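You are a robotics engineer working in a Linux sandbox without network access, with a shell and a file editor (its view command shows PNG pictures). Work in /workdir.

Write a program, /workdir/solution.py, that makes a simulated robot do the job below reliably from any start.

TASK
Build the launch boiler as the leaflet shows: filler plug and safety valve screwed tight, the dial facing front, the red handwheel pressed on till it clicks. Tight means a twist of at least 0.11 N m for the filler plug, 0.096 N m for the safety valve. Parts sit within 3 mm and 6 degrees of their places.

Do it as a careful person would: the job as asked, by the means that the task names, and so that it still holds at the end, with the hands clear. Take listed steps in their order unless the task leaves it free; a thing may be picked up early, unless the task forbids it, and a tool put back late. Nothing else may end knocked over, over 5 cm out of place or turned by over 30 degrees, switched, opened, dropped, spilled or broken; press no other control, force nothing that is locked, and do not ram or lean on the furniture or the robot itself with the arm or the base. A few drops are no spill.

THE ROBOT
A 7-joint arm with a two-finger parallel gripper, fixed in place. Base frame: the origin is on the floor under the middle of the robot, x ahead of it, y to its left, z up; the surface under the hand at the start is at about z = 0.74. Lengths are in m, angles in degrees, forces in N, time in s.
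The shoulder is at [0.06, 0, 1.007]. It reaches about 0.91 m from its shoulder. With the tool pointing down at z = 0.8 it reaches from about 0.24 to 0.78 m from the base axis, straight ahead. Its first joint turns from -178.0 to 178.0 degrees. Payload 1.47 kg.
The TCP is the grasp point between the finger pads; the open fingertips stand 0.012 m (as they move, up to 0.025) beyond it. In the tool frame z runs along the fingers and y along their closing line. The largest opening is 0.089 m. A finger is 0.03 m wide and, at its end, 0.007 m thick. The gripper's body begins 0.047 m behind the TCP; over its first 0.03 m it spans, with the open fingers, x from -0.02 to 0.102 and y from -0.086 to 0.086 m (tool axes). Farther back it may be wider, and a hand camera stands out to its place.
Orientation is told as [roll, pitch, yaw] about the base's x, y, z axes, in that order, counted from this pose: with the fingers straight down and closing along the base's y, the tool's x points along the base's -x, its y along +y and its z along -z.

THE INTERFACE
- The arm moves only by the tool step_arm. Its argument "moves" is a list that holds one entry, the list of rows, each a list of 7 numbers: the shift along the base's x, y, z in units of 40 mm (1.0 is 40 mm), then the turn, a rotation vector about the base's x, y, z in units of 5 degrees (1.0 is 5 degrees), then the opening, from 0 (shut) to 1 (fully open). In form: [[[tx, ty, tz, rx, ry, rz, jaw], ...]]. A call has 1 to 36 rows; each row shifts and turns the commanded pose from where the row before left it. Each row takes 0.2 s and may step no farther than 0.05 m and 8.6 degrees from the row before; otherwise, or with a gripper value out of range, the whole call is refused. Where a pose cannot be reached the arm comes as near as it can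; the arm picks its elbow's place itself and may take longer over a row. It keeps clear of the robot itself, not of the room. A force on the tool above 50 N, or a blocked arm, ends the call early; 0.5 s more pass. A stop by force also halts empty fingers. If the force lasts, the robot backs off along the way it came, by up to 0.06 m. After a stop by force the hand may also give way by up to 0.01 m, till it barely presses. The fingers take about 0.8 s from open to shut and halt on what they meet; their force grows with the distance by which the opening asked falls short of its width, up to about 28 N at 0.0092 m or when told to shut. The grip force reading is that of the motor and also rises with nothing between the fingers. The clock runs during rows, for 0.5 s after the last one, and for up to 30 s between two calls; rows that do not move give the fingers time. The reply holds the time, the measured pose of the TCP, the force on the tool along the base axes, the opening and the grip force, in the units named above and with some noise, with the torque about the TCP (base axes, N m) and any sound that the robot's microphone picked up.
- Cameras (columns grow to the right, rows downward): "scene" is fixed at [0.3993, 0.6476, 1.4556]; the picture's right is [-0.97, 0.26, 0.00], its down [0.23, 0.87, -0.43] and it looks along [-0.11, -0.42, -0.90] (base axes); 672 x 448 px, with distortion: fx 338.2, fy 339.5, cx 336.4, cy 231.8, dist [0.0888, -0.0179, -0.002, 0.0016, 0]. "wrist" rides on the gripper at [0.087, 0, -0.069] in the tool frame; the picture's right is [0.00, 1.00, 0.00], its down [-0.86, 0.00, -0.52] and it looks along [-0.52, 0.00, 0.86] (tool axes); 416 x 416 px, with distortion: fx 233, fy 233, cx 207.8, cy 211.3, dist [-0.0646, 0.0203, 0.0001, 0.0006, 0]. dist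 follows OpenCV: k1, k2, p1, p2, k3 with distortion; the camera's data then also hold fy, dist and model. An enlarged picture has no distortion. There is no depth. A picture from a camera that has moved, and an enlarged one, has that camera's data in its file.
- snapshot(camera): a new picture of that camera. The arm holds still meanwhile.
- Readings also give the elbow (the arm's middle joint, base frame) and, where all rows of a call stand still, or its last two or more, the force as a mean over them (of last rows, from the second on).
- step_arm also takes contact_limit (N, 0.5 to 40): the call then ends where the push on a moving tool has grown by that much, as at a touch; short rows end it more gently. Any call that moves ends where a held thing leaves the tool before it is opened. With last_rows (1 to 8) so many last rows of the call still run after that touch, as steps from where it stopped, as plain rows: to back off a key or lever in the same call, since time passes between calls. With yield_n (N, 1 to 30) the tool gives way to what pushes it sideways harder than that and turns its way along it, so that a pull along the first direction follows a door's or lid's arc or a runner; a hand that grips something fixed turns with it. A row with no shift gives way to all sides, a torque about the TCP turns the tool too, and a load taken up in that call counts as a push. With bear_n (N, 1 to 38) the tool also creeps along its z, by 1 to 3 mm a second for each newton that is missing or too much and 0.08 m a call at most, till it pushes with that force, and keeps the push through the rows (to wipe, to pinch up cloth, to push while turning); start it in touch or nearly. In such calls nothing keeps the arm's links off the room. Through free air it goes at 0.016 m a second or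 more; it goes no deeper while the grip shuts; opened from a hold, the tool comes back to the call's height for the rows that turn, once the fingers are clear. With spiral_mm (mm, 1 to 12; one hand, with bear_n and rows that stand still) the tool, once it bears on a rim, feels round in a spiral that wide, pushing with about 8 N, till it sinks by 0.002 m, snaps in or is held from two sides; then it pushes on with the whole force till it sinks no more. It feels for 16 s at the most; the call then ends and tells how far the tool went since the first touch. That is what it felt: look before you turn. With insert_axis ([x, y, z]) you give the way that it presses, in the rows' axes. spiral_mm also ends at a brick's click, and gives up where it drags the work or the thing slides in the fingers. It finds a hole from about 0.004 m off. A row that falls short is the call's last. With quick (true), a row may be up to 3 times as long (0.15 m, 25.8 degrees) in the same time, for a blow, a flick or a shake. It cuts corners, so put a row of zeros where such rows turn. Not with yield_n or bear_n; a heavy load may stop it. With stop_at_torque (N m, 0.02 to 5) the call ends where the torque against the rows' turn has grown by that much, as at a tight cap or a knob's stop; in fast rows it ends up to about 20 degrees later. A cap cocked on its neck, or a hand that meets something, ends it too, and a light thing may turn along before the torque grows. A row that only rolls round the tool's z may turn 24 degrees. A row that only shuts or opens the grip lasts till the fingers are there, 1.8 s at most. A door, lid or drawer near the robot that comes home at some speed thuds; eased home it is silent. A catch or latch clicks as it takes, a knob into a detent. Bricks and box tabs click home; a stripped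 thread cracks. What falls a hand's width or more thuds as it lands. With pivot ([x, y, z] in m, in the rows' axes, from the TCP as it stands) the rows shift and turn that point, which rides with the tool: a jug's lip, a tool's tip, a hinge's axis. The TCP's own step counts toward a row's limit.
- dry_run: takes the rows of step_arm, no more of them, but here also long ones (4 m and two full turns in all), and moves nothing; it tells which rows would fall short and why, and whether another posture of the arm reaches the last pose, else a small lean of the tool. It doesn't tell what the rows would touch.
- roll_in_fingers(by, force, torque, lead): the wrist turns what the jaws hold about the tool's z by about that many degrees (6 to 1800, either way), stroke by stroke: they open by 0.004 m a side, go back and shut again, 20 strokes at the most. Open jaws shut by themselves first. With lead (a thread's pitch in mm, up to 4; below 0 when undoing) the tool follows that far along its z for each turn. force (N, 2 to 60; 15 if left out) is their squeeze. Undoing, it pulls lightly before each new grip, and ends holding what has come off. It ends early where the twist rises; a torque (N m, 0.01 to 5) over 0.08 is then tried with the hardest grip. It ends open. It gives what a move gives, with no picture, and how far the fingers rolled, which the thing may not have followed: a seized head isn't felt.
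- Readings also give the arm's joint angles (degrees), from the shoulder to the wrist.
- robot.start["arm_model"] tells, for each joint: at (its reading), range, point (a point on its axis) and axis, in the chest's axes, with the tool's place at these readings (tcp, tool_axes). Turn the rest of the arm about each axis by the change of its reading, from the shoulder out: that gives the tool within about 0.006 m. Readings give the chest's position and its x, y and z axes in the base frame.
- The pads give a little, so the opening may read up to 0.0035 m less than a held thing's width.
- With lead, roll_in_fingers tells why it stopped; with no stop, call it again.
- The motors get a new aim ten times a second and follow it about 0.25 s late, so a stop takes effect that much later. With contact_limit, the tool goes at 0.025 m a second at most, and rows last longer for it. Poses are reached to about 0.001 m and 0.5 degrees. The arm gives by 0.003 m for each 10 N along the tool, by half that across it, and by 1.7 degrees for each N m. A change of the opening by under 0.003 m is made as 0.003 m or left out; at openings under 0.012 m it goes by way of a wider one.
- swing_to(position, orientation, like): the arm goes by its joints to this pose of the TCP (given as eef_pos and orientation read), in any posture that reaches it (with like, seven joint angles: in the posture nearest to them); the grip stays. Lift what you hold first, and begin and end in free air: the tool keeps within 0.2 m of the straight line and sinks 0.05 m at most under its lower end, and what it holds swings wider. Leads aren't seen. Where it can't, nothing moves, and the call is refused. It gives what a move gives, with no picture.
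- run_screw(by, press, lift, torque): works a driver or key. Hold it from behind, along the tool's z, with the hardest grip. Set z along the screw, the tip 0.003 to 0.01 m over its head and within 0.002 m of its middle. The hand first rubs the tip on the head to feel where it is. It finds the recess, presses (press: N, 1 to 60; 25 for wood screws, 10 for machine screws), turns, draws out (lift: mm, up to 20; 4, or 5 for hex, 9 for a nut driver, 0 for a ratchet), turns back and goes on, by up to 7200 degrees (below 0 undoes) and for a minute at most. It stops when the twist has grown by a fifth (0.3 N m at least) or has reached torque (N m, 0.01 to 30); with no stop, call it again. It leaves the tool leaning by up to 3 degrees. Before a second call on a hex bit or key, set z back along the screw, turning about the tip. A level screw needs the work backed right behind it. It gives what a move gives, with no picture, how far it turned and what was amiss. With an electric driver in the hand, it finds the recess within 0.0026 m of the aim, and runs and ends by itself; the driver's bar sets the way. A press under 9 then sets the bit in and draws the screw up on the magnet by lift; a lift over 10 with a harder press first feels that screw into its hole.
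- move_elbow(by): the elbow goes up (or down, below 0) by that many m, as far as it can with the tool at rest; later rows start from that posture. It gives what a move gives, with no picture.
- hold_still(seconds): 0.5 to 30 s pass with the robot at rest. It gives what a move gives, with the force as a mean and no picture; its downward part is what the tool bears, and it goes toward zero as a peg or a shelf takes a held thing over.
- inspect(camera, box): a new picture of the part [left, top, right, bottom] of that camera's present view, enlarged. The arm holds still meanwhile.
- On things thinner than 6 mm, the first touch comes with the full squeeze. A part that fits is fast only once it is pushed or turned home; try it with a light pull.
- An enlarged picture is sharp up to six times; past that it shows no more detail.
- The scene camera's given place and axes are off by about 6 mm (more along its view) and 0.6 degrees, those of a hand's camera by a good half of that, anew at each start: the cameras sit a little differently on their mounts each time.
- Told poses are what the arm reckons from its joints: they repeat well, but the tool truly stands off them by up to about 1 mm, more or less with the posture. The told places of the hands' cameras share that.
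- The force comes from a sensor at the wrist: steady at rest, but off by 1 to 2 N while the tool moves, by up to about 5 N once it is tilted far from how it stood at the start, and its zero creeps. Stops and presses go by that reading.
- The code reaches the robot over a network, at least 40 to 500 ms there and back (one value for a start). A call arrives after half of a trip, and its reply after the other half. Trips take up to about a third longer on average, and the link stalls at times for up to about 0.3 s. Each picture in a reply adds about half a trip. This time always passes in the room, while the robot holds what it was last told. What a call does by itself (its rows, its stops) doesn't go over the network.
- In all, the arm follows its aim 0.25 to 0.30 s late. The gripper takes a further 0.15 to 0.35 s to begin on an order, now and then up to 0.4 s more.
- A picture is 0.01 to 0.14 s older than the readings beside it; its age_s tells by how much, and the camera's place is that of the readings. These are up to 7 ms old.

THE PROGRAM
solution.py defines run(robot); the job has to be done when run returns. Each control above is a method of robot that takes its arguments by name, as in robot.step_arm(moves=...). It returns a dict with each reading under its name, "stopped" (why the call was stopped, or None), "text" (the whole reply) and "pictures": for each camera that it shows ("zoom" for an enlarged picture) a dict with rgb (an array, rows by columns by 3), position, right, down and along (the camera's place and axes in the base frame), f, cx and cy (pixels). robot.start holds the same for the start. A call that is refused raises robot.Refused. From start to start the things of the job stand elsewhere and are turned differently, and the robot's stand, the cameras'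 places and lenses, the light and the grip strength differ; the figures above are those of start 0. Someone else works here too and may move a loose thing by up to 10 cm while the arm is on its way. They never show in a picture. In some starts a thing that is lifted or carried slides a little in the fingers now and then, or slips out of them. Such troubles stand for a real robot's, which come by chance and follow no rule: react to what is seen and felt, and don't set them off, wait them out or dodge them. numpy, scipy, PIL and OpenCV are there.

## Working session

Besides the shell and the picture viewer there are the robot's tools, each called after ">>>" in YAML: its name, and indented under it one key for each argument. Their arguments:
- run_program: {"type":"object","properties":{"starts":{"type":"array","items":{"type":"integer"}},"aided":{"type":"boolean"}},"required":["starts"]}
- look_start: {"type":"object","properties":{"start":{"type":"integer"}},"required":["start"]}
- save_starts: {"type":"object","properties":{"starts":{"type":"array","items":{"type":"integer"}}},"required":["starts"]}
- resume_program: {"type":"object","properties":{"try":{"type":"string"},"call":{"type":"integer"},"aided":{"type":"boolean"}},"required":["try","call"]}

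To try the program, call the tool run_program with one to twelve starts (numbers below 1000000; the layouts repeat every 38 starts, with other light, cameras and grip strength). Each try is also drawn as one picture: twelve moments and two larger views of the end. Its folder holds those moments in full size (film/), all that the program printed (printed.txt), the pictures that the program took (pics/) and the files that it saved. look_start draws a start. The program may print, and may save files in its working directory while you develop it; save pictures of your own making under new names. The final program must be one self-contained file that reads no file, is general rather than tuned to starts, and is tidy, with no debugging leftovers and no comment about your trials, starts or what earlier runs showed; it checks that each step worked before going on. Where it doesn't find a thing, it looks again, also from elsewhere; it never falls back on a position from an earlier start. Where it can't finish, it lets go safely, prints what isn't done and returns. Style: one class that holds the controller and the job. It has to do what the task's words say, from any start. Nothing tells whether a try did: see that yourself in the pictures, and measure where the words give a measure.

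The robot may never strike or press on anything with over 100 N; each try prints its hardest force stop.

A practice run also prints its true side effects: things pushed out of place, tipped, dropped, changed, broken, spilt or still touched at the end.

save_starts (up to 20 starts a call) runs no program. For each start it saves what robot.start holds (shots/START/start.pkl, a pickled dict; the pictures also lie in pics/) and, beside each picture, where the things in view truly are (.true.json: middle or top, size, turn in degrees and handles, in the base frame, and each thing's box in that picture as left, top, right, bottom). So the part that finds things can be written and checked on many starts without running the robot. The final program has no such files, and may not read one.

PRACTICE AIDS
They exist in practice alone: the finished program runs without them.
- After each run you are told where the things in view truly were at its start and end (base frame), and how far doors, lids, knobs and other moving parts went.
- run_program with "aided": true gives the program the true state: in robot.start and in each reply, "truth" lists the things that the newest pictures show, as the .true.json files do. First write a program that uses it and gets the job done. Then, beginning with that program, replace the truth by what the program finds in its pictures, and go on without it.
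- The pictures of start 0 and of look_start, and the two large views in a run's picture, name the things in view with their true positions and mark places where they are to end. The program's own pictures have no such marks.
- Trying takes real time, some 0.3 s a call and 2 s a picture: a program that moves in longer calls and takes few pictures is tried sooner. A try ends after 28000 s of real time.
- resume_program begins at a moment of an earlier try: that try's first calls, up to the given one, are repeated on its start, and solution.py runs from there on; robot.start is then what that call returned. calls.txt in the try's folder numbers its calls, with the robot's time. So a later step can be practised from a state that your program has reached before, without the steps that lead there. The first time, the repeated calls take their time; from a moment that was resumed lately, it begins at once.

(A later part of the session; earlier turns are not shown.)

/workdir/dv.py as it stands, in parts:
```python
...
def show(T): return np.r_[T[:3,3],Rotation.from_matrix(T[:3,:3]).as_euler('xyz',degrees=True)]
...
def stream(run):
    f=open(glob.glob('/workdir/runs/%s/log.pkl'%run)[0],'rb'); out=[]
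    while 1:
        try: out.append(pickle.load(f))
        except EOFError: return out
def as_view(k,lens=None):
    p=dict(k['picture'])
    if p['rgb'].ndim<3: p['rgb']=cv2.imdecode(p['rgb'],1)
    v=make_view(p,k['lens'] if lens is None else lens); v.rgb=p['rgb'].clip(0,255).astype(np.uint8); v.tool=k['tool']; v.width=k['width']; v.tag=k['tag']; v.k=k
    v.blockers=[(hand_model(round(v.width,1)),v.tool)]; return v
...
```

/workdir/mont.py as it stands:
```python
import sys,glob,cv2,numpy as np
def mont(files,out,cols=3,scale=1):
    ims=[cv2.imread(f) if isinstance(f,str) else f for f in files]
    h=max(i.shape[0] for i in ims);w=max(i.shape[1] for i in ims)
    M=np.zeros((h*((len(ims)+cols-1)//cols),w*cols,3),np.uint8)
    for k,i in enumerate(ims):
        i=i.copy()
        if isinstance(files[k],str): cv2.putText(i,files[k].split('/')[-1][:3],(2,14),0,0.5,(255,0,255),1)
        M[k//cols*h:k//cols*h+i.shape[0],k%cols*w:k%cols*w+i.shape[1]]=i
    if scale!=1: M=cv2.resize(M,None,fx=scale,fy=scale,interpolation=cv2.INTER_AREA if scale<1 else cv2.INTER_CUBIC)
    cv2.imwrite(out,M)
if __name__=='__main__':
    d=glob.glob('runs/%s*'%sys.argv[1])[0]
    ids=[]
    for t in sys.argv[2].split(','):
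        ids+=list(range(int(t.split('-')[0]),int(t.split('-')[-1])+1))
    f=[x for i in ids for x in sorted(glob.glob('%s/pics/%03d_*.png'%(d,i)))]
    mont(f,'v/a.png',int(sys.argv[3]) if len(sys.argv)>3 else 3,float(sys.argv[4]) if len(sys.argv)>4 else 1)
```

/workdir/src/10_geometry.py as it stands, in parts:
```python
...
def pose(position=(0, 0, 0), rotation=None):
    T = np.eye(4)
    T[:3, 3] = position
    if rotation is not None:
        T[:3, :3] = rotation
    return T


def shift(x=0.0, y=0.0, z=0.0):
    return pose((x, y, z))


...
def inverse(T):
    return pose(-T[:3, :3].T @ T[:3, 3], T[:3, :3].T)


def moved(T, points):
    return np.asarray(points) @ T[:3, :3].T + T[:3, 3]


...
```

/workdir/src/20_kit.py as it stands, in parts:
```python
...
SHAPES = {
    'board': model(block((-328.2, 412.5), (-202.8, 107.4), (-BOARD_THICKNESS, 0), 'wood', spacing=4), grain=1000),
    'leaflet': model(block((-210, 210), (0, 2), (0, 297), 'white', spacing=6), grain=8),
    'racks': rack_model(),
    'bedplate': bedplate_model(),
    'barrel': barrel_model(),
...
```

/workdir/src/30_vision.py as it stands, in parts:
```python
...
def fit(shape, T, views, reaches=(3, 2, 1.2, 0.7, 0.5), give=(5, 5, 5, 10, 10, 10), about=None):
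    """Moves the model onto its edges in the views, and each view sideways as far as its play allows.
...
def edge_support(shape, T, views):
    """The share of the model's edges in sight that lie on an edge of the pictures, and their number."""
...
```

>>> run_program:
  starts: [19,23]

```text
start 19: the program crashed; ended at 1426 s after 551 calls; force stops 0; side effects: none; picture: runs/015_start19/film.png
truly, at the start (base frame, m): spirit burner middle [0.217, 0.424, 0.764], turned -155.0 degrees; ceramic wick middle [0.245, 0.63, 0.76], turned 21.0 degrees; black boiler saddle middle [0.359, 0.607, 0.781], turned -45.0 degrees; pierced side shield middle [0.198, 0.566, 0.777], turned -45.0 degrees; ceramic wick middle [0.177, 0.645, 0.76], turned -155.0 degrees; black boiler saddle middle [0.318, 0.648, 0.781], turned -45.0 degrees; pierced side shield middle [0.235, 0.602, 0.777], turned -45.0 degrees; copper boiler barrel middle [0.371, 0.332, 0.793], turned -45.0 degrees; brass steam dome middle [0.587, 0.143, 0.773], turned 3.0 degrees; pressure dial middle [0.639, 0.238, 0.778], turned -45.0 degrees; black funnel middle [0.616, 0.425, 0.792], turned -104.0 degrees; copper funnel top middle [0.475, 0.225, 0.762], turned 121.0 degrees; oil separator middle [0.231, 0.699, 0.783], turned 98.0 degrees; black separator top middle [0.707, 0.33, 0.765], turned -58.0 degrees; copper exhaust bend middle [0.535, 0.139, 0.777], turned -45.0 degrees; filler plug middle [0.594, 0.283, 0.765], turned -45.0 degrees
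truly, at the end (base frame, m): black boiler saddle middle [0.487, 0.423, 0.793], turned -45.0 degrees; pierced side shield middle [0.42, 0.445, 0.789], turned 135.0 degrees; black boiler saddle middle [0.399, 0.511, 0.793], turned -45.0 degrees; copper boiler barrel middle [0.453, 0.457, 0.835], turned -44.0 degrees; brass steam dome middle [0.587, 0.143, 0.773], turned 3.0 degrees; pressure dial middle [0.639, 0.238, 0.778], turned -45.0 degrees; black funnel middle [0.616, 0.425, 0.792], turned -104.0 degrees; copper funnel top middle [0.475, 0.225, 0.762], turned 121.0 degrees; oil separator middle [0.231, 0.699, 0.783], turned 98.0 degrees; black separator top middle [0.707, 0.33, 0.765], turned -57.0 degrees; copper exhaust bend middle [0.535, 0.139, 0.777], turned -45.0 degrees; filler plug middle [0.413, 0.497, 0.868], turned 164.0 degrees; safety valve middle [0.535, 0.215, 0.76], turned 62.0 degrees; red handwheel middle [0.684, 0.193, 0.757], turned -45.0 degrees; launch boiler board middle [0.438, 0.403, 0.76], turned -45.0 degrees; grey boiler bedplate middle [0.472, 0.437, 0.763], turned -45.0 degrees
0.1, -138.5]
wrist_force: [-0.4, 0.4, -0.3]
mean force: [-0.63, 0.24, -0.32]
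ft_torque: [-0.06, -0.07, 0.01]
width: 0.0323
grasp_force: 0.0
joint angles: [46.9, 30.7, 9.7, 87.6, -5.3, 62.0, 16.3]
elbow: [0.1859, 0.1481, 1.232]
chest position: [-0.0001, 0.0, 1.0069]
chest axes: [[1.0, 0.0, 0.0], [0.0, 1.0, 0.0], [0.0, 0.0, 1.0]]
fingers rolled: 10.0
strokes: 2
stopped: the twist at the wrist rose to the torque asked for
[482 1129s p114] screwed (0.2 -0.1 1.1 | 0.3 0.3 -1.4) s0.99
[482 1129s p114] == done plug cpu 79
[488 1152s p117] located valve (226.9 -119.0 8.6 | 90.1 20.9 110.9) s0.80 i0.91 o0.08 moved 1.1
no grip for the valve
[495 1189s p120] located valve (227.0 -118.8 8.7 | 90.2 21.0 111.0) s0.81 i0.91 o0.08 moved 0.2
no grip for the valve
[502 1226s p123] located valve (227.2 -118.8 8.4 | 90.0 21.0 111.0) s0.82 i0.91 o0.08 moved 0.4
no grip for the valve
[509 1262s p126] located valve (227.0 -118.8 8.6 | 90.1 20.9 111.1) s0.83 i0.91 o0.08 moved 0.3
no grip for the valve
[516 1299s p129] located valve (226.6 -119.0 9.1 | 90.5 20.9 111.6) s0.81 i0.91 o0.08 moved 0.6
[516 1299s p129] plan valve via cost 4.4 pitch 98 w15 open 28/28 tip [ 2.9  0.  26.2]
[520 1316s p130] hover (226.6 -118.8 8.5 | 89.7 20.8 110.4) s0.80 last 0.78
[528 1331s p130] stopped: stopped in row 4: the held thing left the tool; the commanded pose is now the measured one [-0.3  0.7  0.1]
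[528 1331s p130] grip w0.0 of 15.2 6.4 [-0.3  0.7  0.1] [-0.3 -0.3]
the fingers missed the valve
[537 1354s p133] located valve (226.8 -118.0 8.1 | 90.2 16.5 -73.1) s0.82 i0.91 o0.08 moved 1.1
no grip for the valve
[544 1390s p136] located valve (226.9 -118.1 8.1 | 89.9 16.5 106.5) s0.79 i0.91 o0.08 moved 0.2
no grip for the valve
[551 1426s p139] located valve (226.8 -117.9 8.5 | 90.3 16.5 106.9) s0.79 i0.91 o0.08 moved 0.3
no grip for the valve
mem 301
Traceback (most recent call last):
  File "solution.py", line 1789, in run
    b.build()
    ~~~~~~~^^
  File "solution.py", line 1744, in build
    self.install(self.things[name], self.things[host], seat)
    ~~~~~~~~~~~~^^^^^^^^^^^^^^^^^^^^^^^^^^^^^^^^^^^^^^^^^^^^
  File "solution.py", line 1736, in install
    raise Setback(f'the {part.name} could not be put in its place')
<run_path>.Setback: the valve could not be put in its place

start 23: the program ran to its end; ended at 1994 s after 729 calls; force stops 0; side effects: none; picture: runs/015_start23/film.png
truly, at the start (base frame, m): spirit burner middle [0.124, 0.389, 0.764], turned 127.0 degrees; ceramic wick middle [0.153, 0.607, 0.76], turned -15.0 degrees; black boiler saddle middle [0.289, 0.536, 0.781], turned -45.0 degrees; pierced side shield middle [0.127, 0.495, 0.777], turned -45.0 degrees; ceramic wick middle [0.264, 0.651, 0.76], turned -155.0 degrees; black boiler saddle middle [0.247, 0.577, 0.781], turned -45.0 degrees; pierced side shield middle [0.164, 0.532, 0.777], turned -45.0 degrees; copper boiler barrel middle [0.3, 0.261, 0.793], turned -45.0 degrees; brass steam dome middle [0.508, -0.023, 0.773], turned 156.0 degrees; pressure dial middle [0.568, 0.168, 0.778], turned -45.0 degrees; black funnel middle [0.503, 0.409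, 0.792], turned -126.0 degrees; copper funnel top middle [0.443, 0.196, 0.762], turned -107.0 degrees; oil separator middle [0.203, 0.627, 0.783], turned -45.0 degrees; black separator top middle [0.607, 0.293, 0.765], turned 125.0 degrees; copper exhaust bend middle [0.465, 0.069, 0.777], turned -45.0 degrees; filler plug middle [0.523, 0.212, 0.765], turned -45.0 degrees
truly, at the end (base frame, m): spirit burner middle [0.372, 0.396, 0.776], turned -45.0 degrees; black boiler saddle middle [0.416, 0.353, 0.793], turned -45.0 degrees; pierced side shield middle [0.35, 0.374, 0.789], turned -45.0 degrees; black boiler saddle middle [0.328, 0.44, 0.793], turned -45.0 degrees; pierced side shield middle [0.394, 0.418, 0.789], turned -45.0 degrees; copper boiler barrel middle [0.382, 0.387, 0.835], turned -45.0 degrees; brass steam dome middle [0.405, 0.364, 0.879], turned -37.0 degrees; pressure dial middle [0.314, 0.455, 0.881], turned -45.0 degrees; black funnel middle [0.436, 0.334, 0.898], turned 30.0 degrees; copper funnel top middle [0.435, 0.334, 0.94], turned 28.0 degrees; oil separator middle [0.482, 0.285, 0.795], turned -142.0 degrees; black separator top middle [0.482, 0.286, 0.832], turned 169.0 degrees; copper exhaust bend middle [0.468, 0.3, 0.861], turned 133.0 degrees; filler plug middle [0.342, 0.427, 0.868], turned 152.0 degrees; safety valve middle [0.375, 0.394, 0.874], turned 138.0 degrees; red handwheel middle [0.405, 0.364, 0.896], turned -117.0 degrees
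8 -0.4 | 0.2 0.1 -0.0) i0.97 o0.48
[681 1863s p158]    bedplate (-0.0 0.0 -0.0 | 0.0 0.0 0.0) s0.97 n102
[681 1863s p158]    barrel (-0.5 -0.5 -0.1 | 0.4 0.1 0.1) s0.73 n324
[681 1863s p158] aim [-0.63  0.37 -0.48] [0.04 0.02 0.03]
[683 1867s p159] in hand s0.90 (0.1 0.1 -0.1 | 0.1 -0.1 -0.0) slid s0.93 (0.7 0.1 -0.5 | 0.1 -0.5 -0.0) i0.96 o0.47
[684 1867s p160]    bedplate (-0.0 0.0 -0.0 | -0.0 0.0 0.0) s0.97 n102
[684 1867s p160]    barrel (0.1 -0.1 -0.3 | -0.2 -0.1 0.1) s0.72 n323
[684 1867s p160] aim [-0.31  0.28 -0.79] [ 0.02 -0.01  0.05]
[690 1880s p160] stopped: stopped in row 10: the force on the tool changed by as much as was asked; the commanded pose now lies on the row's line, as far along as the tool got [0.6 1.6 0. ]
[690 1880s p160] seated (-0.5 0.1 11.9 | 0.0 -0.1 -0.3) [0.6 1.6 0. ] 
[691 1898s p160] spiral (-1.2 2.1 0.9 | -0.1 -0.2 -0.6) time: 1898.2
eef_pos: [0.4353, 0.3344, 0.9334]
orientation: [0.4, -0.4, -46.3]
wrist_force: [-0.4, -4.4, 9.5]
mean force: [1.18, 0.13, 7.54]
ft_torque: [-0.46, 0.22, 0.06]
width: 0.0229
grasp_force: 27.3
joint angles: [22.3, 8.3, 20.4, 113.3, -3.8, 58.6, -89.2]
elbow: [0.1368, 0.0519, 1.2901]
joints allow a turn about the tool's z of: [260.0, -90.0]
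the tool went since the first touch: [0.0007, 0.0018, -0.0002]
chest position: [-0.0003, -0.0001, 1.0068]
chest axes: [[1.0, 0.0, 0.0002], [0.0, 1.0, 0.0002], [-0.0002, -0.0002, 1.0]]
[695 1904s p161] result (-1.5 2.2 1.7 | 0.0 0.3 -0.6) s0.82
[695 1904s p161] == done funnel cpu 95
[696 1912s p161] travel: None [ 28.   9.  12. 117. -19.  68. 135.] [ 40.   8.  -1. 117. -18.  68. 134.]
[704 1930s p164] located funnel top (192.0 -90.0 0.4 | 0.1 -116.8 44.7) s0.98 i0.93 o0.01 moved 1.3
[704 1930s p164] plan funnel top final cost 1.4 pitch 0 w30 open 43/43 tip [ 2.  0. 10.]
[708 1949s p165] hover (192.3 -90.2 0.2 | 0.1 -104.5 44.7) s0.98 last 0.99
[713 1959s p165] grip w29.6 of 30.0 26.6 [0.8 0.9 0.8] [ 0.4 -0.2]
[718 1973s p166] in hand s0.94 (0.8 0.1 0.6 | 0.0 -0.2 0.0) slid s0.95 (1.0 0.1 0.5 | -0.0 -0.1 0.0) i0.94 o0.00
[719 1973s p167]    bedplate (-0.0 -0.0 -0.0 | -0.0 0.0 0.0) s0.47 n308
[719 1973s p167]    barrel (-0.4 1.0 -0.5 | 1.3 0.1 0.2) s0.47 n412
[719 1973s p167]    funnel (-0.5 1.4 0.2 | -0.2 0.1 0.0) s0.76 n380
[719 1973s p167] aim [1.37 2.01 0.8 ] [ 0.04 -0.01  0.03]
[725 1988s p167] seated (-0.0 0.9 -1.5 | -0.0 -0.1 -0.0) [1.1 0.7 1. ] 
[729 1993s p168] result (0.1 0.4 -0.9 | 0.0 -0.1 -0.0) s0.98
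[729 1993s p168] == done funnel top cpu 99
mem 320
```

```bash
cd /workdir; grep -v -E '^(eef_pos|orientation|joint|elbow|chest|width|grasp_force|wrist_force)' runs/015_start23/printed.txt | grep -v found | sed 's/; the commanded pose.*got//; s/stopped: stopped in//; s/the force on the tool changed by as much as was asked/contact/' | cut -c1-150 | grep -v -E 'bedplate \(|located|hover' | head -170
```

```text
lens [ 1.9  1.6 -4.4] [ 0.15 -0.03  0.27] [372.7 396.5 764.4] [0.78 0.72 0.43]
[79 149s p28] plan burner final cost 0.8 pitch 0 w30 open 43/43 tip [ 0.   0.  12.5]
[90 173s p29] grip w30.0 of 30.0 26.8 [0.  0.4 0.7] [-0.2 -0.4]
[95 187s p30] in hand s0.86 (-0.7 -0.4 -0.4 | -0.1 -0.5 0.3) slid s0.88 (-1.0 -0.4 -0.3 | -0.0 -0.6 0.3) i0.78 o0.05
[96 187s p31] aim [-0.4  -0.08  0.3 ] [-0.02  0.06  0.03]
[102 200s p31]  row 9: contact [ 0.3  0.4 -0.8]
[102 200s p31] seated (-0.5 0.0 4.2 | 0.1 0.2 -0.5) [ 0.3  0.4 -0.8] 
[103 218s p31] spiral (-1.0 0.2 0.1 | 1.3 0.4 0.7) time: 218.1
mean force: [1.42, -0.5, 6.56]
ft_torque: [-0.07, -0.01, -0.5]
the tool went since the first touch: [-0.0007, -0.0005, -0.0007]
[107 224s p32] result (-0.7 -0.0 -0.3 | 0.6 0.4 0.5) s0.88
[107 224s p32] == done burner cpu 32
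[108 229s p32] travel: None [ 99.  49. -16.  57.  -5.  86. 122.] [ 91.  48.  -1.  57. -16.  87. 127.]
[116 251s p35] plan wick 1 final cost 2.7 pitch 0 w12 open 25/25 tip [0. 0. 9.]
[128 282s p36] grip w12.0 of 12.0 26.9 [0.5 0.7 0.2] [ 0.  -0.5]
[132 293s p37] in hand s0.82 (-0.1 -0.1 -0.2 | -0.0 0.2 -0.0) slid s0.85 (-1.0 -0.0 -0.0 | 0.0 8.3 -0.0) i0.01 o0.00
[133 293s p38]    burner (-0.2 -0.0 0.3 | -0.4 0.1 0.6) s0.73 n581
[133 293s p38] aim [-0.67 -0.47  0.71] [0.02 0.07 0.05]
[139 307s p38]  row 14: contact [0.3 0.4 0.9]
[139 307s p38] seated (-0.7 0.3 1.1 | 0.2 0.1 0.2) [0.3 0.4 0.9] 
[143 312s p39] result (-0.7 0.6 1.5 | -0.2 0.1 0.2) s0.93
[143 312s p39] == done wick 1 cpu 41
[148 325s p42] plan wick 2 final cost 2.7 pitch 0 w12 open 25/25 tip [0. 0. 9.]
[156 353s p43] grip w12.0 of 12.0 26.9 [0.6 1.2 0.4] [-0.3 -0.1]
[160 362s p44] in hand s0.79 (-0.1 0.4 -0.1 | -0.1 -0.0 -0.0) slid s0.86 (-0.1 0.6 -0.4 | -0.2 1.2 -0.0) i0.24 o0.01
[161 362s p45]    burner (0.7 -0.2 0.0 | 0.1 -0.1 0.1) s0.76 n489
[161 362s p45] aim [ 0.27 -0.37  0.48] [-0.02 -0.01  0.07]
[167 374s p45]  row 6: contact [0.3 0.6 0.6]
[167 374s p45] seated (-0.3 -0.0 6.0 | -0.1 0.4 0.2) [0.3 0.6 0.6] 
[168 383s p45]  row 3: it sank and bears again, or is held from two sides; the commanded pose is now the measured one [1.  1.8 0.4]
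[168 383s p45] spiral (-1.2 -2.5 1.7 | 1.4 -0.5 -0.4) time: 383.2
mean force: [-0.28, 0.32, 7.39]
ft_torque: [-0.07, 0.09, 0.02]
the tool went since the first touch: [-0.0031, -0.0023, 0.0007]
stopped in row 3: it sank and bears again, or is held from two sides; the commanded pose is now the measured one
[172 389s p46] result (-1.2 -0.7 2.0 | -1.2 -0.3 -0.4) s0.90
[172 389s p46] == done wick 2 cpu 51
[178 414s p49] plan saddle 1 final cost 0.7 pitch 0 w12 open 25/25 tip [ 0.  0. 36.]
[185 434s p50] grip w12.0 of 12.0 27.1 [0.8 1.4 0.6] [0.  0.2]
[189 442s p51] in hand s0.98 (0.1 -0.2 0.1 | -0.4 -0.5 0.2) slid s0.94 (-0.3 -0.2 0.4 | -0.3 -0.7 0.2) i0.97 o0.77
[190 442s p52] aim [-0.1   0.09  0.24] [-0.01 -0.02  0.02]
[196 457s p52]  row 19: contact [ 0.9  0.4 -1.8]
[196 457s p52] seated (-0.0 -0.1 -0.6 | -0.0 0.1 -0.1) [ 0.9  0.4 -1.8] 
[200 462s p53] result (0.2 -0.2 -0.1 | 0.1 -0.1 -0.4) s0.90
[200 462s p53] == done saddle 1 cpu 52
[206 484s p56] plan saddle 2 final cost 0.7 pitch 0 w12 open 25/25 tip [ 0.  0. 36.]
[217 509s p57] grip w12.0 of 12.0 27.1 [0.3 0.4 0.5] [-0.4  0.3]
[221 516s p58] in hand s0.96 (-0.1 -0.2 -0.1 | 0.3 -0.6 0.2) slid s0.92 (-0.7 -0.2 0.4 | 0.4 -1.0 0.2) i0.96 o0.43
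[222 516s p59] aim [-0.48 -0.77 -0.09] [-0.01  0.02  0.05]
[228 529s p59]  row 9: contact [ 0.5  0.8 -2.4]
[228 529s p59] seated (-0.0 -0.2 8.3 | 0.1 0.2 -0.0) [ 0.5  0.8 -2.4] 
[229 532s p59]  row 3: it sank and bears again, or is held from two sides; the commanded pose is now the measured one [ 0.6  0.8 -1.2]
[229 532s p59] spiral (-0.1 -0.1 0.3 | 0.4 -0.1 0.2) time: 532.5
mean force: [-0.13, -0.47, 3.45]
ft_torque: [-0.08, 0.02, 0.0]
the tool went since the first touch: [-0.0004, -0.0002, -0.0082]
stopped in row 3: it sank and bears again, or is held from two sides; the commanded pose is now the measured one
[233 538s p60] result (0.2 -0.1 0.7 | 0.3 0.3 -0.0) s0.89
[233 538s p60] == done saddle 2 cpu 54
[239 559s p63] plan shield 1 final cost 0.8 pitch 0 w4 open 17/17 tip [ 0.  0. 25.]
[251 583s p64] grip w4.0 of 4.0 24.7 [-0.2  0.   0.6] [-0.2 -0.4]
[255 593s p65] in hand s0.98 (-0.1 0.6 -0.0 | 0.2 0.4 0.7) slid s0.99 (-0.5 0.6 3.4 | -0.0 2.8 0.6) i0.60 o0.60
[256 593s p66] aim [-0.12 -0.09  0.42] [-0.01 -0.    0.03]
[262 606s p66]  row 9: contact [0.4 0.2 1.2]
[262 606s p66] seated (0.1 -0.3 6.8 | -0.1 0.0 0.0) [0.4 0.2 1.2] 
[263 624s p66] spiral (-0.2 -0.8 0.1 | 2.1 0.2 -0.8) time: 624.1
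mean force: [0.25, 0.63, 7.62]
ft_torque: [0.04, -0.13, 0.26]
the tool went since the first touch: [-0.0017, -0.0016, -0.0001]
[267 630s p67] result (-0.2 0.0 0.7 | 0.0 0.0 -0.1) s0.93
[267 630s p67] == done shield 1 cpu 55
[268 638s p67] travel: None [ 78.  20.  17. 100. -23.  74. 139.] [ 93.  21.  -1.  97. -16.  75. 133.]
[276 660s p70] plan shield 2 via cost 3.8 pitch -128 w4 open 17/17 tip [-20.8   0.   12.8]
[288 694s p71] grip w4.0 of 4.0 24.9 [1.  0.1 0.8] [ 0.8 -0.1]
[293 710s p72] in hand s0.95 (-0.0 -0.0 -0.0 | 0.0 -0.4 -0.0) slid s0.96 (-0.2 -0.1 3.6 | 0.0 -1.2 -0.0) i0.60 o0.60
[295 716s p72] down (1.3 0.3 0.1 | 0.3 -0.0 -0.1)
[304 743s p75] plan shield 2 final cost 5.9 pitch -60 w4 open 17/17 tip [-4.3  0.  55.2]
[315 770s p76] grip w4.0 of 4.0 24.5 [ 0.7 -0.1  0.7] [0.4 0. ]
[319 782s p77] in hand s0.44 (-0.0 0.2 0.0 | 0.4 -0.0 0.3) slid s0.62 (0.0 0.1 3.7 | 0.2 2.7 0.2) i0.60 o0.60
[320 782s p78] aim [ 0.13 -0.17 -0.35] [ 0.04 -0.    0.02]
[322 788s p79] in hand s0.58 (0.0 0.2 0.0 | 0.3 -0.2 0.3) slid s0.61 (-0.1 0.1 8.5 | 0.1 10.9 0.1) i0.60 o0.60
[323 788s p80] aim [ 0.18  0.04 -0.18] [ 0.06 -0.    0.05]
[329 800s p80]  row 6: contact [ 1.1 -0.8  1.3]
[329 800s p80] seated (1.0 -0.1 9.6 | 0.2 -0.1 0.3) [ 1.1 -0.8  1.3] 
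[330 819s p80] spiral (1.4 2.7 -0.4 | 0.5 -0.4 -0.9) time: 818.6
mean force: [1.6, -2.14, 8.01]
ft_torque: [-0.11, 0.04, 0.0]
the tool went since the first touch: [0.0014, 0.0021, -0.0018]
[334 825s p81] result (1.4 2.7 -0.4 | 0.5 -0.4 -0.9) s0.00
[334 825s p81] == done shield 2 cpu 59
[336 837s p81] travel: None [ 49.  -5.  12. 128. -14.  72. 136.] [ 62.  -7.  -1. 129. -16.  72. 137.]
[344 858s p84] plan barrel final cost 0.9 pitch 0 w54 open 67/67 tip [13.8  0.  -4. ]
[351 875s p85] grip w54.0 of 54.0 26.5 [-1.  -0.1  2.5] [ 0.1 -0.3]
[355 883s p86] in hand s0.71 (0.0 0.2 -0.1 | 0.5 0.2 0.2) slid s0.69 (0.2 0.3 -0.4 | 0.4 0.0 0.1) i0.85 o0.00
[356 883s p87] aim [ 0.  0. -0.] [0. 0. 0.]
[362 900s p87]  row 31: contact [ 0.8  0.8 -4.3]
[362 900s p87] seated (0.8 -0.3 1.2 | 0.2 0.1 0.2) [ 0.8  0.8 -4.3] 
[366 906s p88] result (0.8 0.3 0.6 | 0.0 -0.0 0.1) s0.71
[366 906s p88] == done barrel cpu 62
[373 935s p91] plan plug final cost 1.6 pitch 0 w22 open 35/35 tip [ 0.  0. 12.]
[384 969s p92] grip w21.6 of 22.0 26.5 [0.8 1.1 0.6] [0.  0.2]
[389 984s p93] in hand s0.34 (0.0 0.0 0.0 | 0.0 -0.0 0.0) slid s0.95 (0.0 0.7 3.5 | -0.3 1.6 0.0) i0.79 o0.45
[390 984s p94]    barrel (1.5 0.5 0.7 | 0.1 -0.1 0.2) s0.64 n482
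[390 984s p94] aim [ 0.64 -0.75  1.12] [-0.02  0.03 -0.02]
[392 989s p95] in hand s0.94 (0.2 0.1 0.1 | 0.1 -0.3 -0.0) slid s0.95 (0.2 0.1 0.1 | 0.0 -0.4 -0.0) i0.93 o0.37
[393 989s p96]    barrel (-0.1 0.0 0.1 | 0.1 0.0 0.0) s0.62 n541
[393 989s p96] aim [ 0.36 -0.87  1.04] [-0.02  0.05 -0.01]
[399 1002s p96]  row 11: contact [0.8 0.8 0.5]
[399 1002s p96] seated (0.3 0.1 3.0 | 0.2 -0.1 -0.1) [0.8 0.8 0.5] 
[403 1008s p97] result (0.2 -0.0 2.9 | 0.3 0.5 -0.1) s1.00
[404 1008s p98] standing (-0.0 -0.5 3.0 | 0.5 0.2 1.0) s1.00
[412 1097s p98] roll (-1.0 0.1 4.3 | -0.5 -0.5 117.6) the twist at the wrist rose to the torque asked for time: 1097.0
mean force: [0.94, 1.14, 0.43]
ft_torque: [-0.18, 0.17, 0.02]
fingers rolled: 1059.0
strokes: 8
stopped: the twist at the wrist rose to the torque asked for
[416 1102s p99] screwed (0.1 -0.6 0.3 | 0.6 0.1 0.0) s0.99
[416 1102s p99] == done plug cpu 68
[422 1122s p102] plan valve final cost 0.9 pitch 0 w15 open 28/28 tip [ 0.  0. 15.]
[435 1154s p103] grip w16.4 of 15.2 26.5 [1.1 1.1 0.3] [-0.3  0.7]
[440 1169s p104] in hand s0.75 (-0.2 0.7 -0.2 | 0.2 0.4 -0.0) slid s0.80 (0.0 0.7 -1.0 | 0.2 -1.1 -0.0) i0.82 o0.37
[441 1169s p105]    barrel (1.3 -0.0 0.0 | -0.1 -0.1 0.1) s0.69 n523
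[441 1169s p105] aim [ 0.11 -0.41 -0.34] [0.04 0.07 0.01]
[447 1183s p105]  row 11: contact [1.2 1.1 0.9]
[447 1183s p105] seated (0.1 -0.3 4.0 | -0.1 0.3 0.2) [1.2 1.1 0.9] 
[451 1189s p106] result (-0.3 -0.1 4.4 | 0.0 -0.4 -0.1) s0.78
[452 1189s p107] standing (-0.2 -0.0 2.5 | 0.3 -0.2 -1.6) s0.82
[457 1272s p107] roll (-0.5 -1.2 3.3 | -0.7 0.4 115.0) the twist at the wrist rose to the torque asked for time: 1272.0
mean force: [0.88, 0.92, 0.19]
ft_torque: [-0.17, 0.13, 0.01]
fingers rolled: 1029.0
strokes: 8
stopped: the twist at the wrist rose to the torque asked for
[461 1277s p108] screwed (-0.0 -0.4 3.3 | 0.7 -0.0 2.7) s0.87
[461 1277s p108] == done valve cpu 72
[467 1298s p111] plan dome final cost 1.3 pitch 0 w30 open 43/43 tip [3. 0. 7.]
[475 1322s p112] grip w29.6 of 30.0 27.4 [0.7 1.  0.7] [ 0.2 -0.2]
[479 1334s p113] in hand s0.81 (-0.4 0.7 -0.4 | 0.7 1.1 0.0) slid s0.83 (-1.4 0.6 0.8 | 0.7 2.7 -0.1) i0.87 o0.38
[480 1334s p114]    barrel (-2.0 -0.0 0.0 | 0.0 0.1 0.1) s0.72 n375
[480 1334s p114] aim [-1.39  1.72 -0.4 ] [0.03 0.02 0.02]
[486 1349s p114]  row 20: contact [0.7 1.2 1. ]
[486 1349s p114] seated (0.1 -0.6 0.7 | -0.2 0.3 0.2) [0.7 1.2 1. ] 
[490 1355s p115] result (-0.5 -0.4 0.5 | -0.1 0.7 0.2) s0.91
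[490 1355s p115] == done dome cpu 75
[497 1386s p118] plan dial final cost 0.7 pitch 0 w12 open 25/25 tip [ 0.  0. 20.]
[509 1410s p119] grip w12.0 of 12.2 27.0 [0.3 0.6 0.4] [0.5 0.1]
[513 1422s p120] in hand s0.73 (-0.1 0.6 -0.1 | 0.2 -0.5 0.3) slid s0.76 (0.4 0.7 -0.8 | 0.2 -0.6 0.3) i0.84 o0.92
[514 1422s p121]    barrel (-1.0 -0.1 0.0 | 0.2 0.2 -0.0) s0.59 n381
[514 1422s p121] aim [-1.17  0.17  0.32] [-0.03  0.04 -0.05]
[520 1435s p121]  row 8: contact [0.7 0.5 0.6]
[520 1435s p121] seated (0.7 0.7 8.7 | 0.1 0.1 -0.0) [0.7 0.5 0.6] 
[521 1440s p121]  row 3: it sank and bears again, or is held from two sides; the commanded pose is now the measured one [0.6 1.  0.8]
[521 1440s p121] spiral (1.2 0.9 1.1 | -0.1 -0.0 0.0) time: 1440.1
mean force: [-0.38, -1.87, 7.04]
ft_torque: [-0.22, 0.09, 0.04]
the tool went since the first touch: [0.0003, -0.0013, -0.0075]
stopped in row 3: it sank and bears again, or is held from two sides; the commanded pose is now the measured one
[525 1446s p122] result (1.1 1.0 1.5 | -0.3 -0.5 -0.2) s0.91
[525 1446s p122] == done dial cpu 78
[532 1476s p125] plan wheel final cost 2.0 pitch 22 w32 open 45/45 tip [-5.7  0.   1.2]
[540 1500s p126] grip w31.9 of 31.6 26.8 [0.7 1.1 0.4] [-0.2 -0.1]
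[545 1513s p127] in hand s0.90 (0.3 0.9 -0.1 | 0.2 -1.8 0.1) slid s0.87 (0.8 1.0 -0.7 | -0.1 -2.3 0.1) i0.84 o0.03
[546 1513s p128]    barrel (0.2 0.2 0.3 | -0.2 0.2 -0.6) s0.59 n559
[546 1513s p128]    dome (-1.3 -0.9 -0.0 | -0.3 -0.1 -0.0) s0.66 n116
[546 1513s p128] aim [-1.54  0.41  0.47] [-0.02  0.02  0.1 ]
[552 1526s p128]  row 5: contact [0.8 1.3 0.5]
[552 1526s p128] seated (0.5 0.7 10.1 | 0.1 0.0 -0.1) [0.8 1.3 0.5] 
[553 1530s p128]  row 3: it sank and bears again, or is held from two sides; the commanded pose is now the measured one [ 1.2  0.9 -0.9]
```

View /workdir/runs/015_start23/film.png

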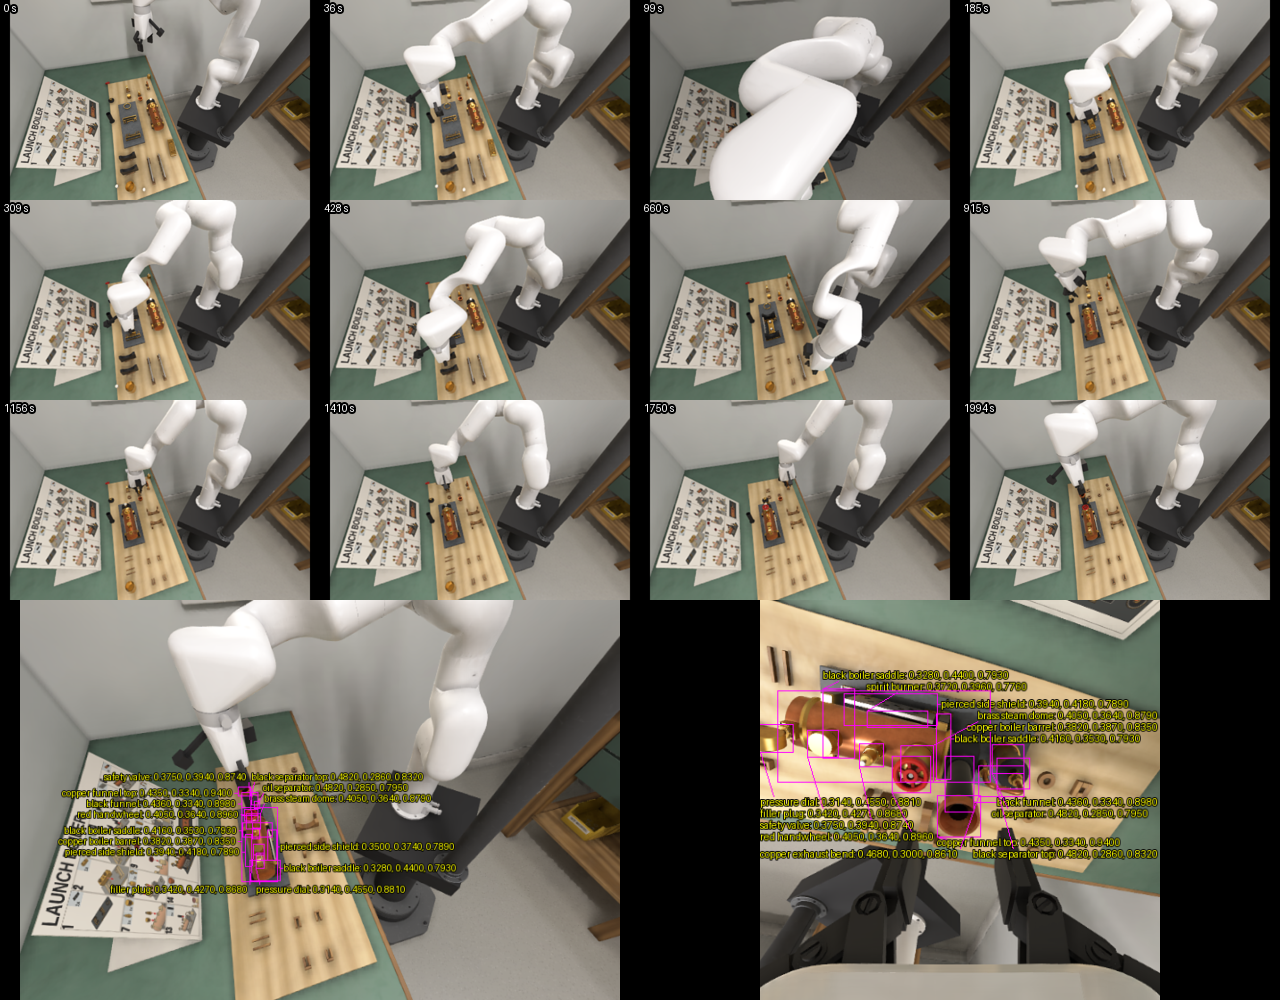

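```bash
cd /workdir; cat > lg.sh <<'E'
grep -v -E '^(eef_pos|orientation|joint|elbow|chest|width|grasp_force|wrist_force|stopped in)' runs/$1/printed.txt | sed 's/; the commanded pose.*got//; s/; the commanded pose is now the measured one//; s/stopped: stopped in//; s/the force on the tool changed by as much as was asked/contact/' | cut -c1-170
E
sh lg.sh 015_start23 | grep -v -E 'found|bedplate \(|located|hover' | tail -n +171 | head -48; echo; sh lg.sh 015_start19 | grep -E 'seated|result|spiral|done|travel|roll|standing' | cut -c1-90 | head -50
```

```text
the tool went since the first touch: [0.0, 0.0002, -0.013]
heard: snap
[557 1536s p129] result (1.3 0.4 2.6 | 0.3 -2.0 0.7) s0.91
[557 1536s p129] == done wheel cpu 83
[563 1561s p132] plan separator final cost 0.8 pitch 0 w36 open 49/49 tip [ 0.  0. 31.]
[571 1583s p133] grip w35.9 of 36.0 27.4 [0.6 1.4 0.5] [0.2 0. ]
[576 1598s p134] in hand s0.96 (-0.6 -0.3 -0.6 | 0.2 -0.0 -0.0) slid s0.95 (-1.0 -0.3 -0.4 | 0.1 0.5 -0.0) i0.64 o0.11
[577 1598s p135]    barrel (0.4 -0.1 -0.0 | 0.0 0.0 -0.1) s0.16 n12
[577 1598s p135] aim [-0.38  1.27 -0.49] [ 0.04  0.01 -0.02]
[583 1611s p135]  row 8: contact [ 1.   0.9 -0.6]
[583 1611s p135] seated (0.2 -0.1 4.9 | -0.3 0.0 0.1) [ 1.   0.9 -0.6] 
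[584 1628s p135] spiral (-2.4 0.4 1.0 | -0.9 0.7 -0.8) time: 1628.4
mean force: [1.63, 2.02, 7.26]
ft_torque: [-0.09, 0.04, 0.06]
the tool went since the first touch: [0.0002, -0.0022, -0.0002]
[588 1634s p136] result (-1.8 0.4 0.9 | -0.0 0.9 -0.8) s0.92
[588 1634s p136] == done separator cpu 86
[589 1638s p136] travel: None [ 44.  47. -12.  60.  -8.  85. 121.] [ 38.  47.  -1.  57. -16.  86. 124.]
[597 1660s p139] plan separator top final cost 1.2 pitch 0 w16 open 29/29 tip [ 0.   0.  13.5]
[607 1690s p140] grip w15.5 of 16.0 26.9 [0.7 1.1 0.6] [-0.2 -0.3]
[611 1698s p141] in hand s0.94 (0.3 -0.2 0.0 | -0.0 0.1 0.0) slid s0.95 (0.6 -0.3 -0.5 | 0.1 -0.5 0.0) i0.76 o0.30
[612 1698s p142]    barrel (-0.5 0.0 0.3 | -0.6 -0.1 -0.1) s0.81 n108
[612 1698s p142]    separator (-0.6 0.4 -0.0 | -0.0 0.6 -0.0) s0.83 n354
[612 1698s p142] aim [-0.14  0.52 -0.38] [ 0.03 -0.01  0.02]
[618 1712s p142]  row 15: contact [0.7 0.7 1.1]
[618 1712s p142] seated (-0.1 -0.3 0.8 | 0.1 -0.0 -0.1) [0.7 0.7 1.1] 
[622 1717s p143] result (-0.0 -0.3 0.7 | -0.0 -0.9 -0.1) s0.99
[622 1717s p143] == done separator top cpu 89
[628 1738s p146] plan bend final cost 0.8 pitch 0 w6 open 19/19 tip [-15.   0.  19.]
[639 1760s p147] grip w6.1 of 6.0 25.4 [-1.1 -0.8  0.5] [ 0.1 -0.1]
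[643 1771s p148] in hand s0.60 (-0.0 0.1 -0.0 | -0.1 -0.1 0.2) slid s0.80 (-1.0 0.1 3.2 | 0.0 -5.3 0.1) i0.76 o0.00
[644 1771s p149]    barrel (0.2 0.2 -0.0 | 0.4 0.0 -0.0) s0.36 n59
[644 1771s p149] aim [ 0.53  0.23 -0.36] [ 0.03 -0.01  0.08]
[646 1777s p150] in hand s0.78 (0.0 -0.3 0.0 | -0.2 0.1 0.1) slid s0.84 (-0.7 -0.2 3.9 | -0.2 -17.5 0.2) i0.83 o0.00
[647 1777s p151]    barrel (0.3 -0.0 0.0 | -0.0 0.0 -0.1) s0.32 n34
[647 1777s p151] aim [ 0.1   0.05 -0.33] [0.04 0.01 0.05]
[653 1790s p151]  row 9: contact [1.  1.3 1.4]
[653 1790s p151] seated (0.0 0.8 7.2 | -0.2 0.3 -0.0) [1.  1.3 1.4] 
[654 1796s p151]  row 3: it sank and bears again, or is held from two sides [2.  1.4 0.8]
[654 1796s p151] spiral (3.3 1.3 -3.4 | -0.6 -1.0 -0.0) time: 1796.4
mean force: [1.28, 0.72, 7.07]
ft_torque: [-0.12, 0.13, 0.0]
the tool went since the first touch: [-0.0026, 0.001, -0.0107]
[658 1802s p152] result (3.4 0.9 -3.2 | 0.4 -0.2 1.4) s0.85
[658 1802s p152] == done bend cpu 91
[664 1821s p155] plan funnel final cost 0.9 pitch 0 w22 open 35/35 tip [ 0.  0. 49.]
[676 1852s p156] grip w22.9 of 22.4 26.8 [0.8 1.4 0.7] [-0.1  0.4]
[680 1863s p157] in hand s0.92 (0.1 0.7 0.0 | 0.2 0.4 -0.0) slid s0.93 (0.7 0.8 -0.4 | 0.2 0.1 -0.0) i0.97 o0.48

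[170 334s p45] seated (0.0 0.2 4.3 | 0.2 -0.1 -0.1) [-0.8 -1.2 -0.5] 
[171 341s p45] spiral (-0.4 0.1 1.4 | -1.0 -0.2 0.0) time: 341.2
[175 346s p46] result (-0.2 0.4 1.2 | 1.6 -0.6 -0.2) s0.72
[175 346s p46] == done burner cpu 42
[200 411s p52] seated (-0.6 -0.3 7.8 | 0.1 -0.1 -0.2) [ 0.3 -0.9  0.5] 
[201 413s p52] spiral (-1.2 -0.3 2.3 | -0.1 -0.2 -0.2) time: 413.2
[205 418s p53] result (-1.3 -0.6 2.0 | 0.2 -0.1 -0.2) s0.95
[205 418s p53] == done wick 1 cpu 51
[233 487s p59] seated (0.3 0.3 1.5 | 0.0 -0.2 0.1) [0.  0.2 0.6] 
[237 492s p60] result (0.4 0.3 1.6 | 0.0 0.0 0.1) s0.91
[237 492s p60] == done wick 2 cpu 61
[264 552s p66] seated (0.4 -0.6 7.5 | 0.2 -0.4 -0.2) [-0.5  0.5 -2.2] 
[265 555s p66] spiral (0.3 -1.1 -1.3 | 0.5 -0.2 0.6) time: 555.0
[269 561s p67] result (-0.1 -1.3 -0.7 | -0.6 0.1 0.7) s0.87
[269 561s p67] == done saddle 1 cpu 63
[296 620s p73] seated (0.0 0.1 1.6 | -0.1 0.1 -0.1) [ 0.2  0.6 -2.5] 
[300 625s p74] result (0.9 0.5 1.1 | -0.4 -2.1 -0.1) s0.84
[300 625s p74] == done saddle 2 cpu 64
[307 651s p77] travel: no clear way [ 61.  27.  23.  99. -32.  52. -98.] 0
[309 655s p77] travel: no clear way [ 88.  31.   1.  57. -24. 112. -51.] 0
[311 658s p77] travel: no clear way [ 88.  31.   2.  57. -24. 112. -51.] 0
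[340 720s p83] seated (-0.6 -0.2 7.2 | -0.3 0.2 0.2) [-0.6 -0.2 -0.1] 
[341 723s p83] spiral (-0.7 -0.3 0.1 | 0.5 0.7 -0.2) time: 723.0
[345 728s p84] result (-0.5 -0.1 1.3 | -0.4 0.3 0.2) s0.92
[345 728s p84] == done shield 1 cpu 67
[395 847s p97] seated (-0.6 -0.5 11.4 | 0.1 -0.3 -0.1) [-0.6  0.2  0.2] 
[396 854s p97] spiral (0.3 -0.1 5.1 | -0.1 -1.2 0.1) time: 853.9
[400 859s p98] result (0.2 -0.1 5.4 | 0.0 -1.6 0.1) s0.94
[400 859s p98] == done shield 2 cpu 71
[428 927s p104] seated (0.9 0.5 1.2 | 0.5 -0.2 -0.2) [-0.4 -0.4 -3.2] 
[432 932s p105] result (0.4 0.8 1.1 | 0.3 0.4 -0.1) s0.70
[432 932s p105] == done barrel cpu 73
[464 1018s p111] seated (0.7 -0.2 3.0 | 0.1 -0.4 0.0) [-0.3 -0.1  0.1] 
[468 1023s p112] result (0.8 -0.3 2.9 | -0.2 0.5 0.0) s0.97
[469 1023s p113] standing (0.1 -0.1 3.4 | -0.0 0.4 -1.0) s1.00
[477 1103s p113] roll (-0.6 1.0 3.3 | 0.8 -0.2 156.5) None time: 1103.3
fingers rolled: 1060.0
[478 1124s p113] roll (-0.6 1.1 3.3 | 0.1 0.1 -12.4) the twist at the wrist rose to the to
fingers rolled: 10.0
[482 1129s p114] == done plug cpu 79
```

```bash
cd /workdir; cat > t13.py <<'E'
from dv import *
S=stream('015_start23'); K=[k for k in S if 'picture' in k]
print({k:v for k,v in K[60]['picture'].items() if k!='rgb'})
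for n in (30,37,44,51,58,65,86,95,104,113,120,127,134,141,157,166):
    k=K[n]; v=as_view(k); name,grip=k['held']; kind=name.rstrip(' 12'); T=v.tool@grip
    about=v.tool@shift(z=12)
    T2=fit(SHAPES[kind],T,[v],(2,1.2,.7,.5),(.5,.5,.5,1,2,1),about)
    G=inverse(v.tool)@T2
    d=inverse(v.tool)@K[n+1]['tool']
    print(n,name,'y %.2f'%moved(G,SHAPES[kind].middle)[1],'s%.2f'%edge_support(SHAPES[kind],T2,[v])[0],'next',show(d))
E
python t13.py; sed -n '383,400p' runs/015_start23/calls.txt | cut -c1-200; ls -la --time-style=full-iso runs/015_start23/pics | sed -n '4p;$p'
```

```text
{'position': array([0.39, 0.5 , 0.94]), 'right': array([ 0.71, -0.71,  0.01]), 'down': array([-0.62, -0.61,  0.5 ]), 'along': array([-0.35, -0.36, -0.86]), 'f': 592.6, 'cx': np.float64(219.3), 'cy': np.float64(196.9), 'age_s': 0.044}
30 burner y 0.03 s0.87 next [-0.07 -0.07 -0.1   0.    0.    0.  ]
37 wick 1 y 0.17 s0.78 next [ 0.01 -0.01 -0.09  0.    0.    0.  ]
44 wick 2 y 0.07 s0.80 next [-0.    0.   -0.   -0.01 -0.    0.01]
51 saddle 1 y 0.09 s0.93 next [-0.  0. -0.  0. -0. -0.]
58 saddle 2 y 0.05 s0.94 next [ 0.15  0.   -0.09  0.    0.01 -0.  ]
65 shield 1 y -0.09 s0.82 next [ 0.   -0.01  0.01  0.01  0.    0.  ]
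86 barrel y -0.01 s0.69 next [ 0.06  0.07 -0.01 -0.   -0.01 -0.  ]
95 plug y 0.19 s0.97 next [ 0.08 -0.06  0.   -0.    0.   -0.  ]
104 valve y 0.11 s0.80 next [ 0.  -0.   0.1  0.   0.  -0. ]
113 dome y 0.17 s0.84 next [-0.07  0.06 -0.    0.   -0.    0.01]
120 dial y 0.11 s0.75 next [ 0.01  0.    0.01 -0.    0.   -0.  ]
127 wheel y 0.17 s0.88 next [-0.    0.01 -0.   -0.   -0.   -0.  ]
134 separator y 0.01 s0.95 next [0. 0. 0. 0. 0. 0.]
141 separator top y 0.11 s0.93 next [-0.  0. -0. -0. -0. -0.]
157 funnel y -0.04 s0.92 next [ 0.01  0.   -0.09 -0.    0.01  0.  ]
166 funnel top y 0.10 s0.95 next [ 0.01 -0.   -0.09 -0.    0.01  0.  ]
383 966.3 s step_arm
384 968.8 s step_arm
385 970.7 s step_arm
386 972.2 s step_arm
387 980.8 s step_arm
388 983.8 s step_arm
389 984.2 s inspect
390 985.1 s inspect
391 989.2 s step_arm
392 989.6 s inspect
393 990.6 s inspect
394 992.9 s step_arm
395 994.5 s step_arm
396 996.0 s step_arm
397 997.6 s step_arm
398 999.2 s step_arm
399 1002.3 s step_arm
400 1004.6 s step_arm
-rw-r--r-- 1 agent agent    277 1970-01-01 00:00:00.000000000 +0000 000_scene.json
-rw-r--r-- 1 agent agent 233148 1970-01-01 00:00:00.000000000 +0000 790_zoom.png
```

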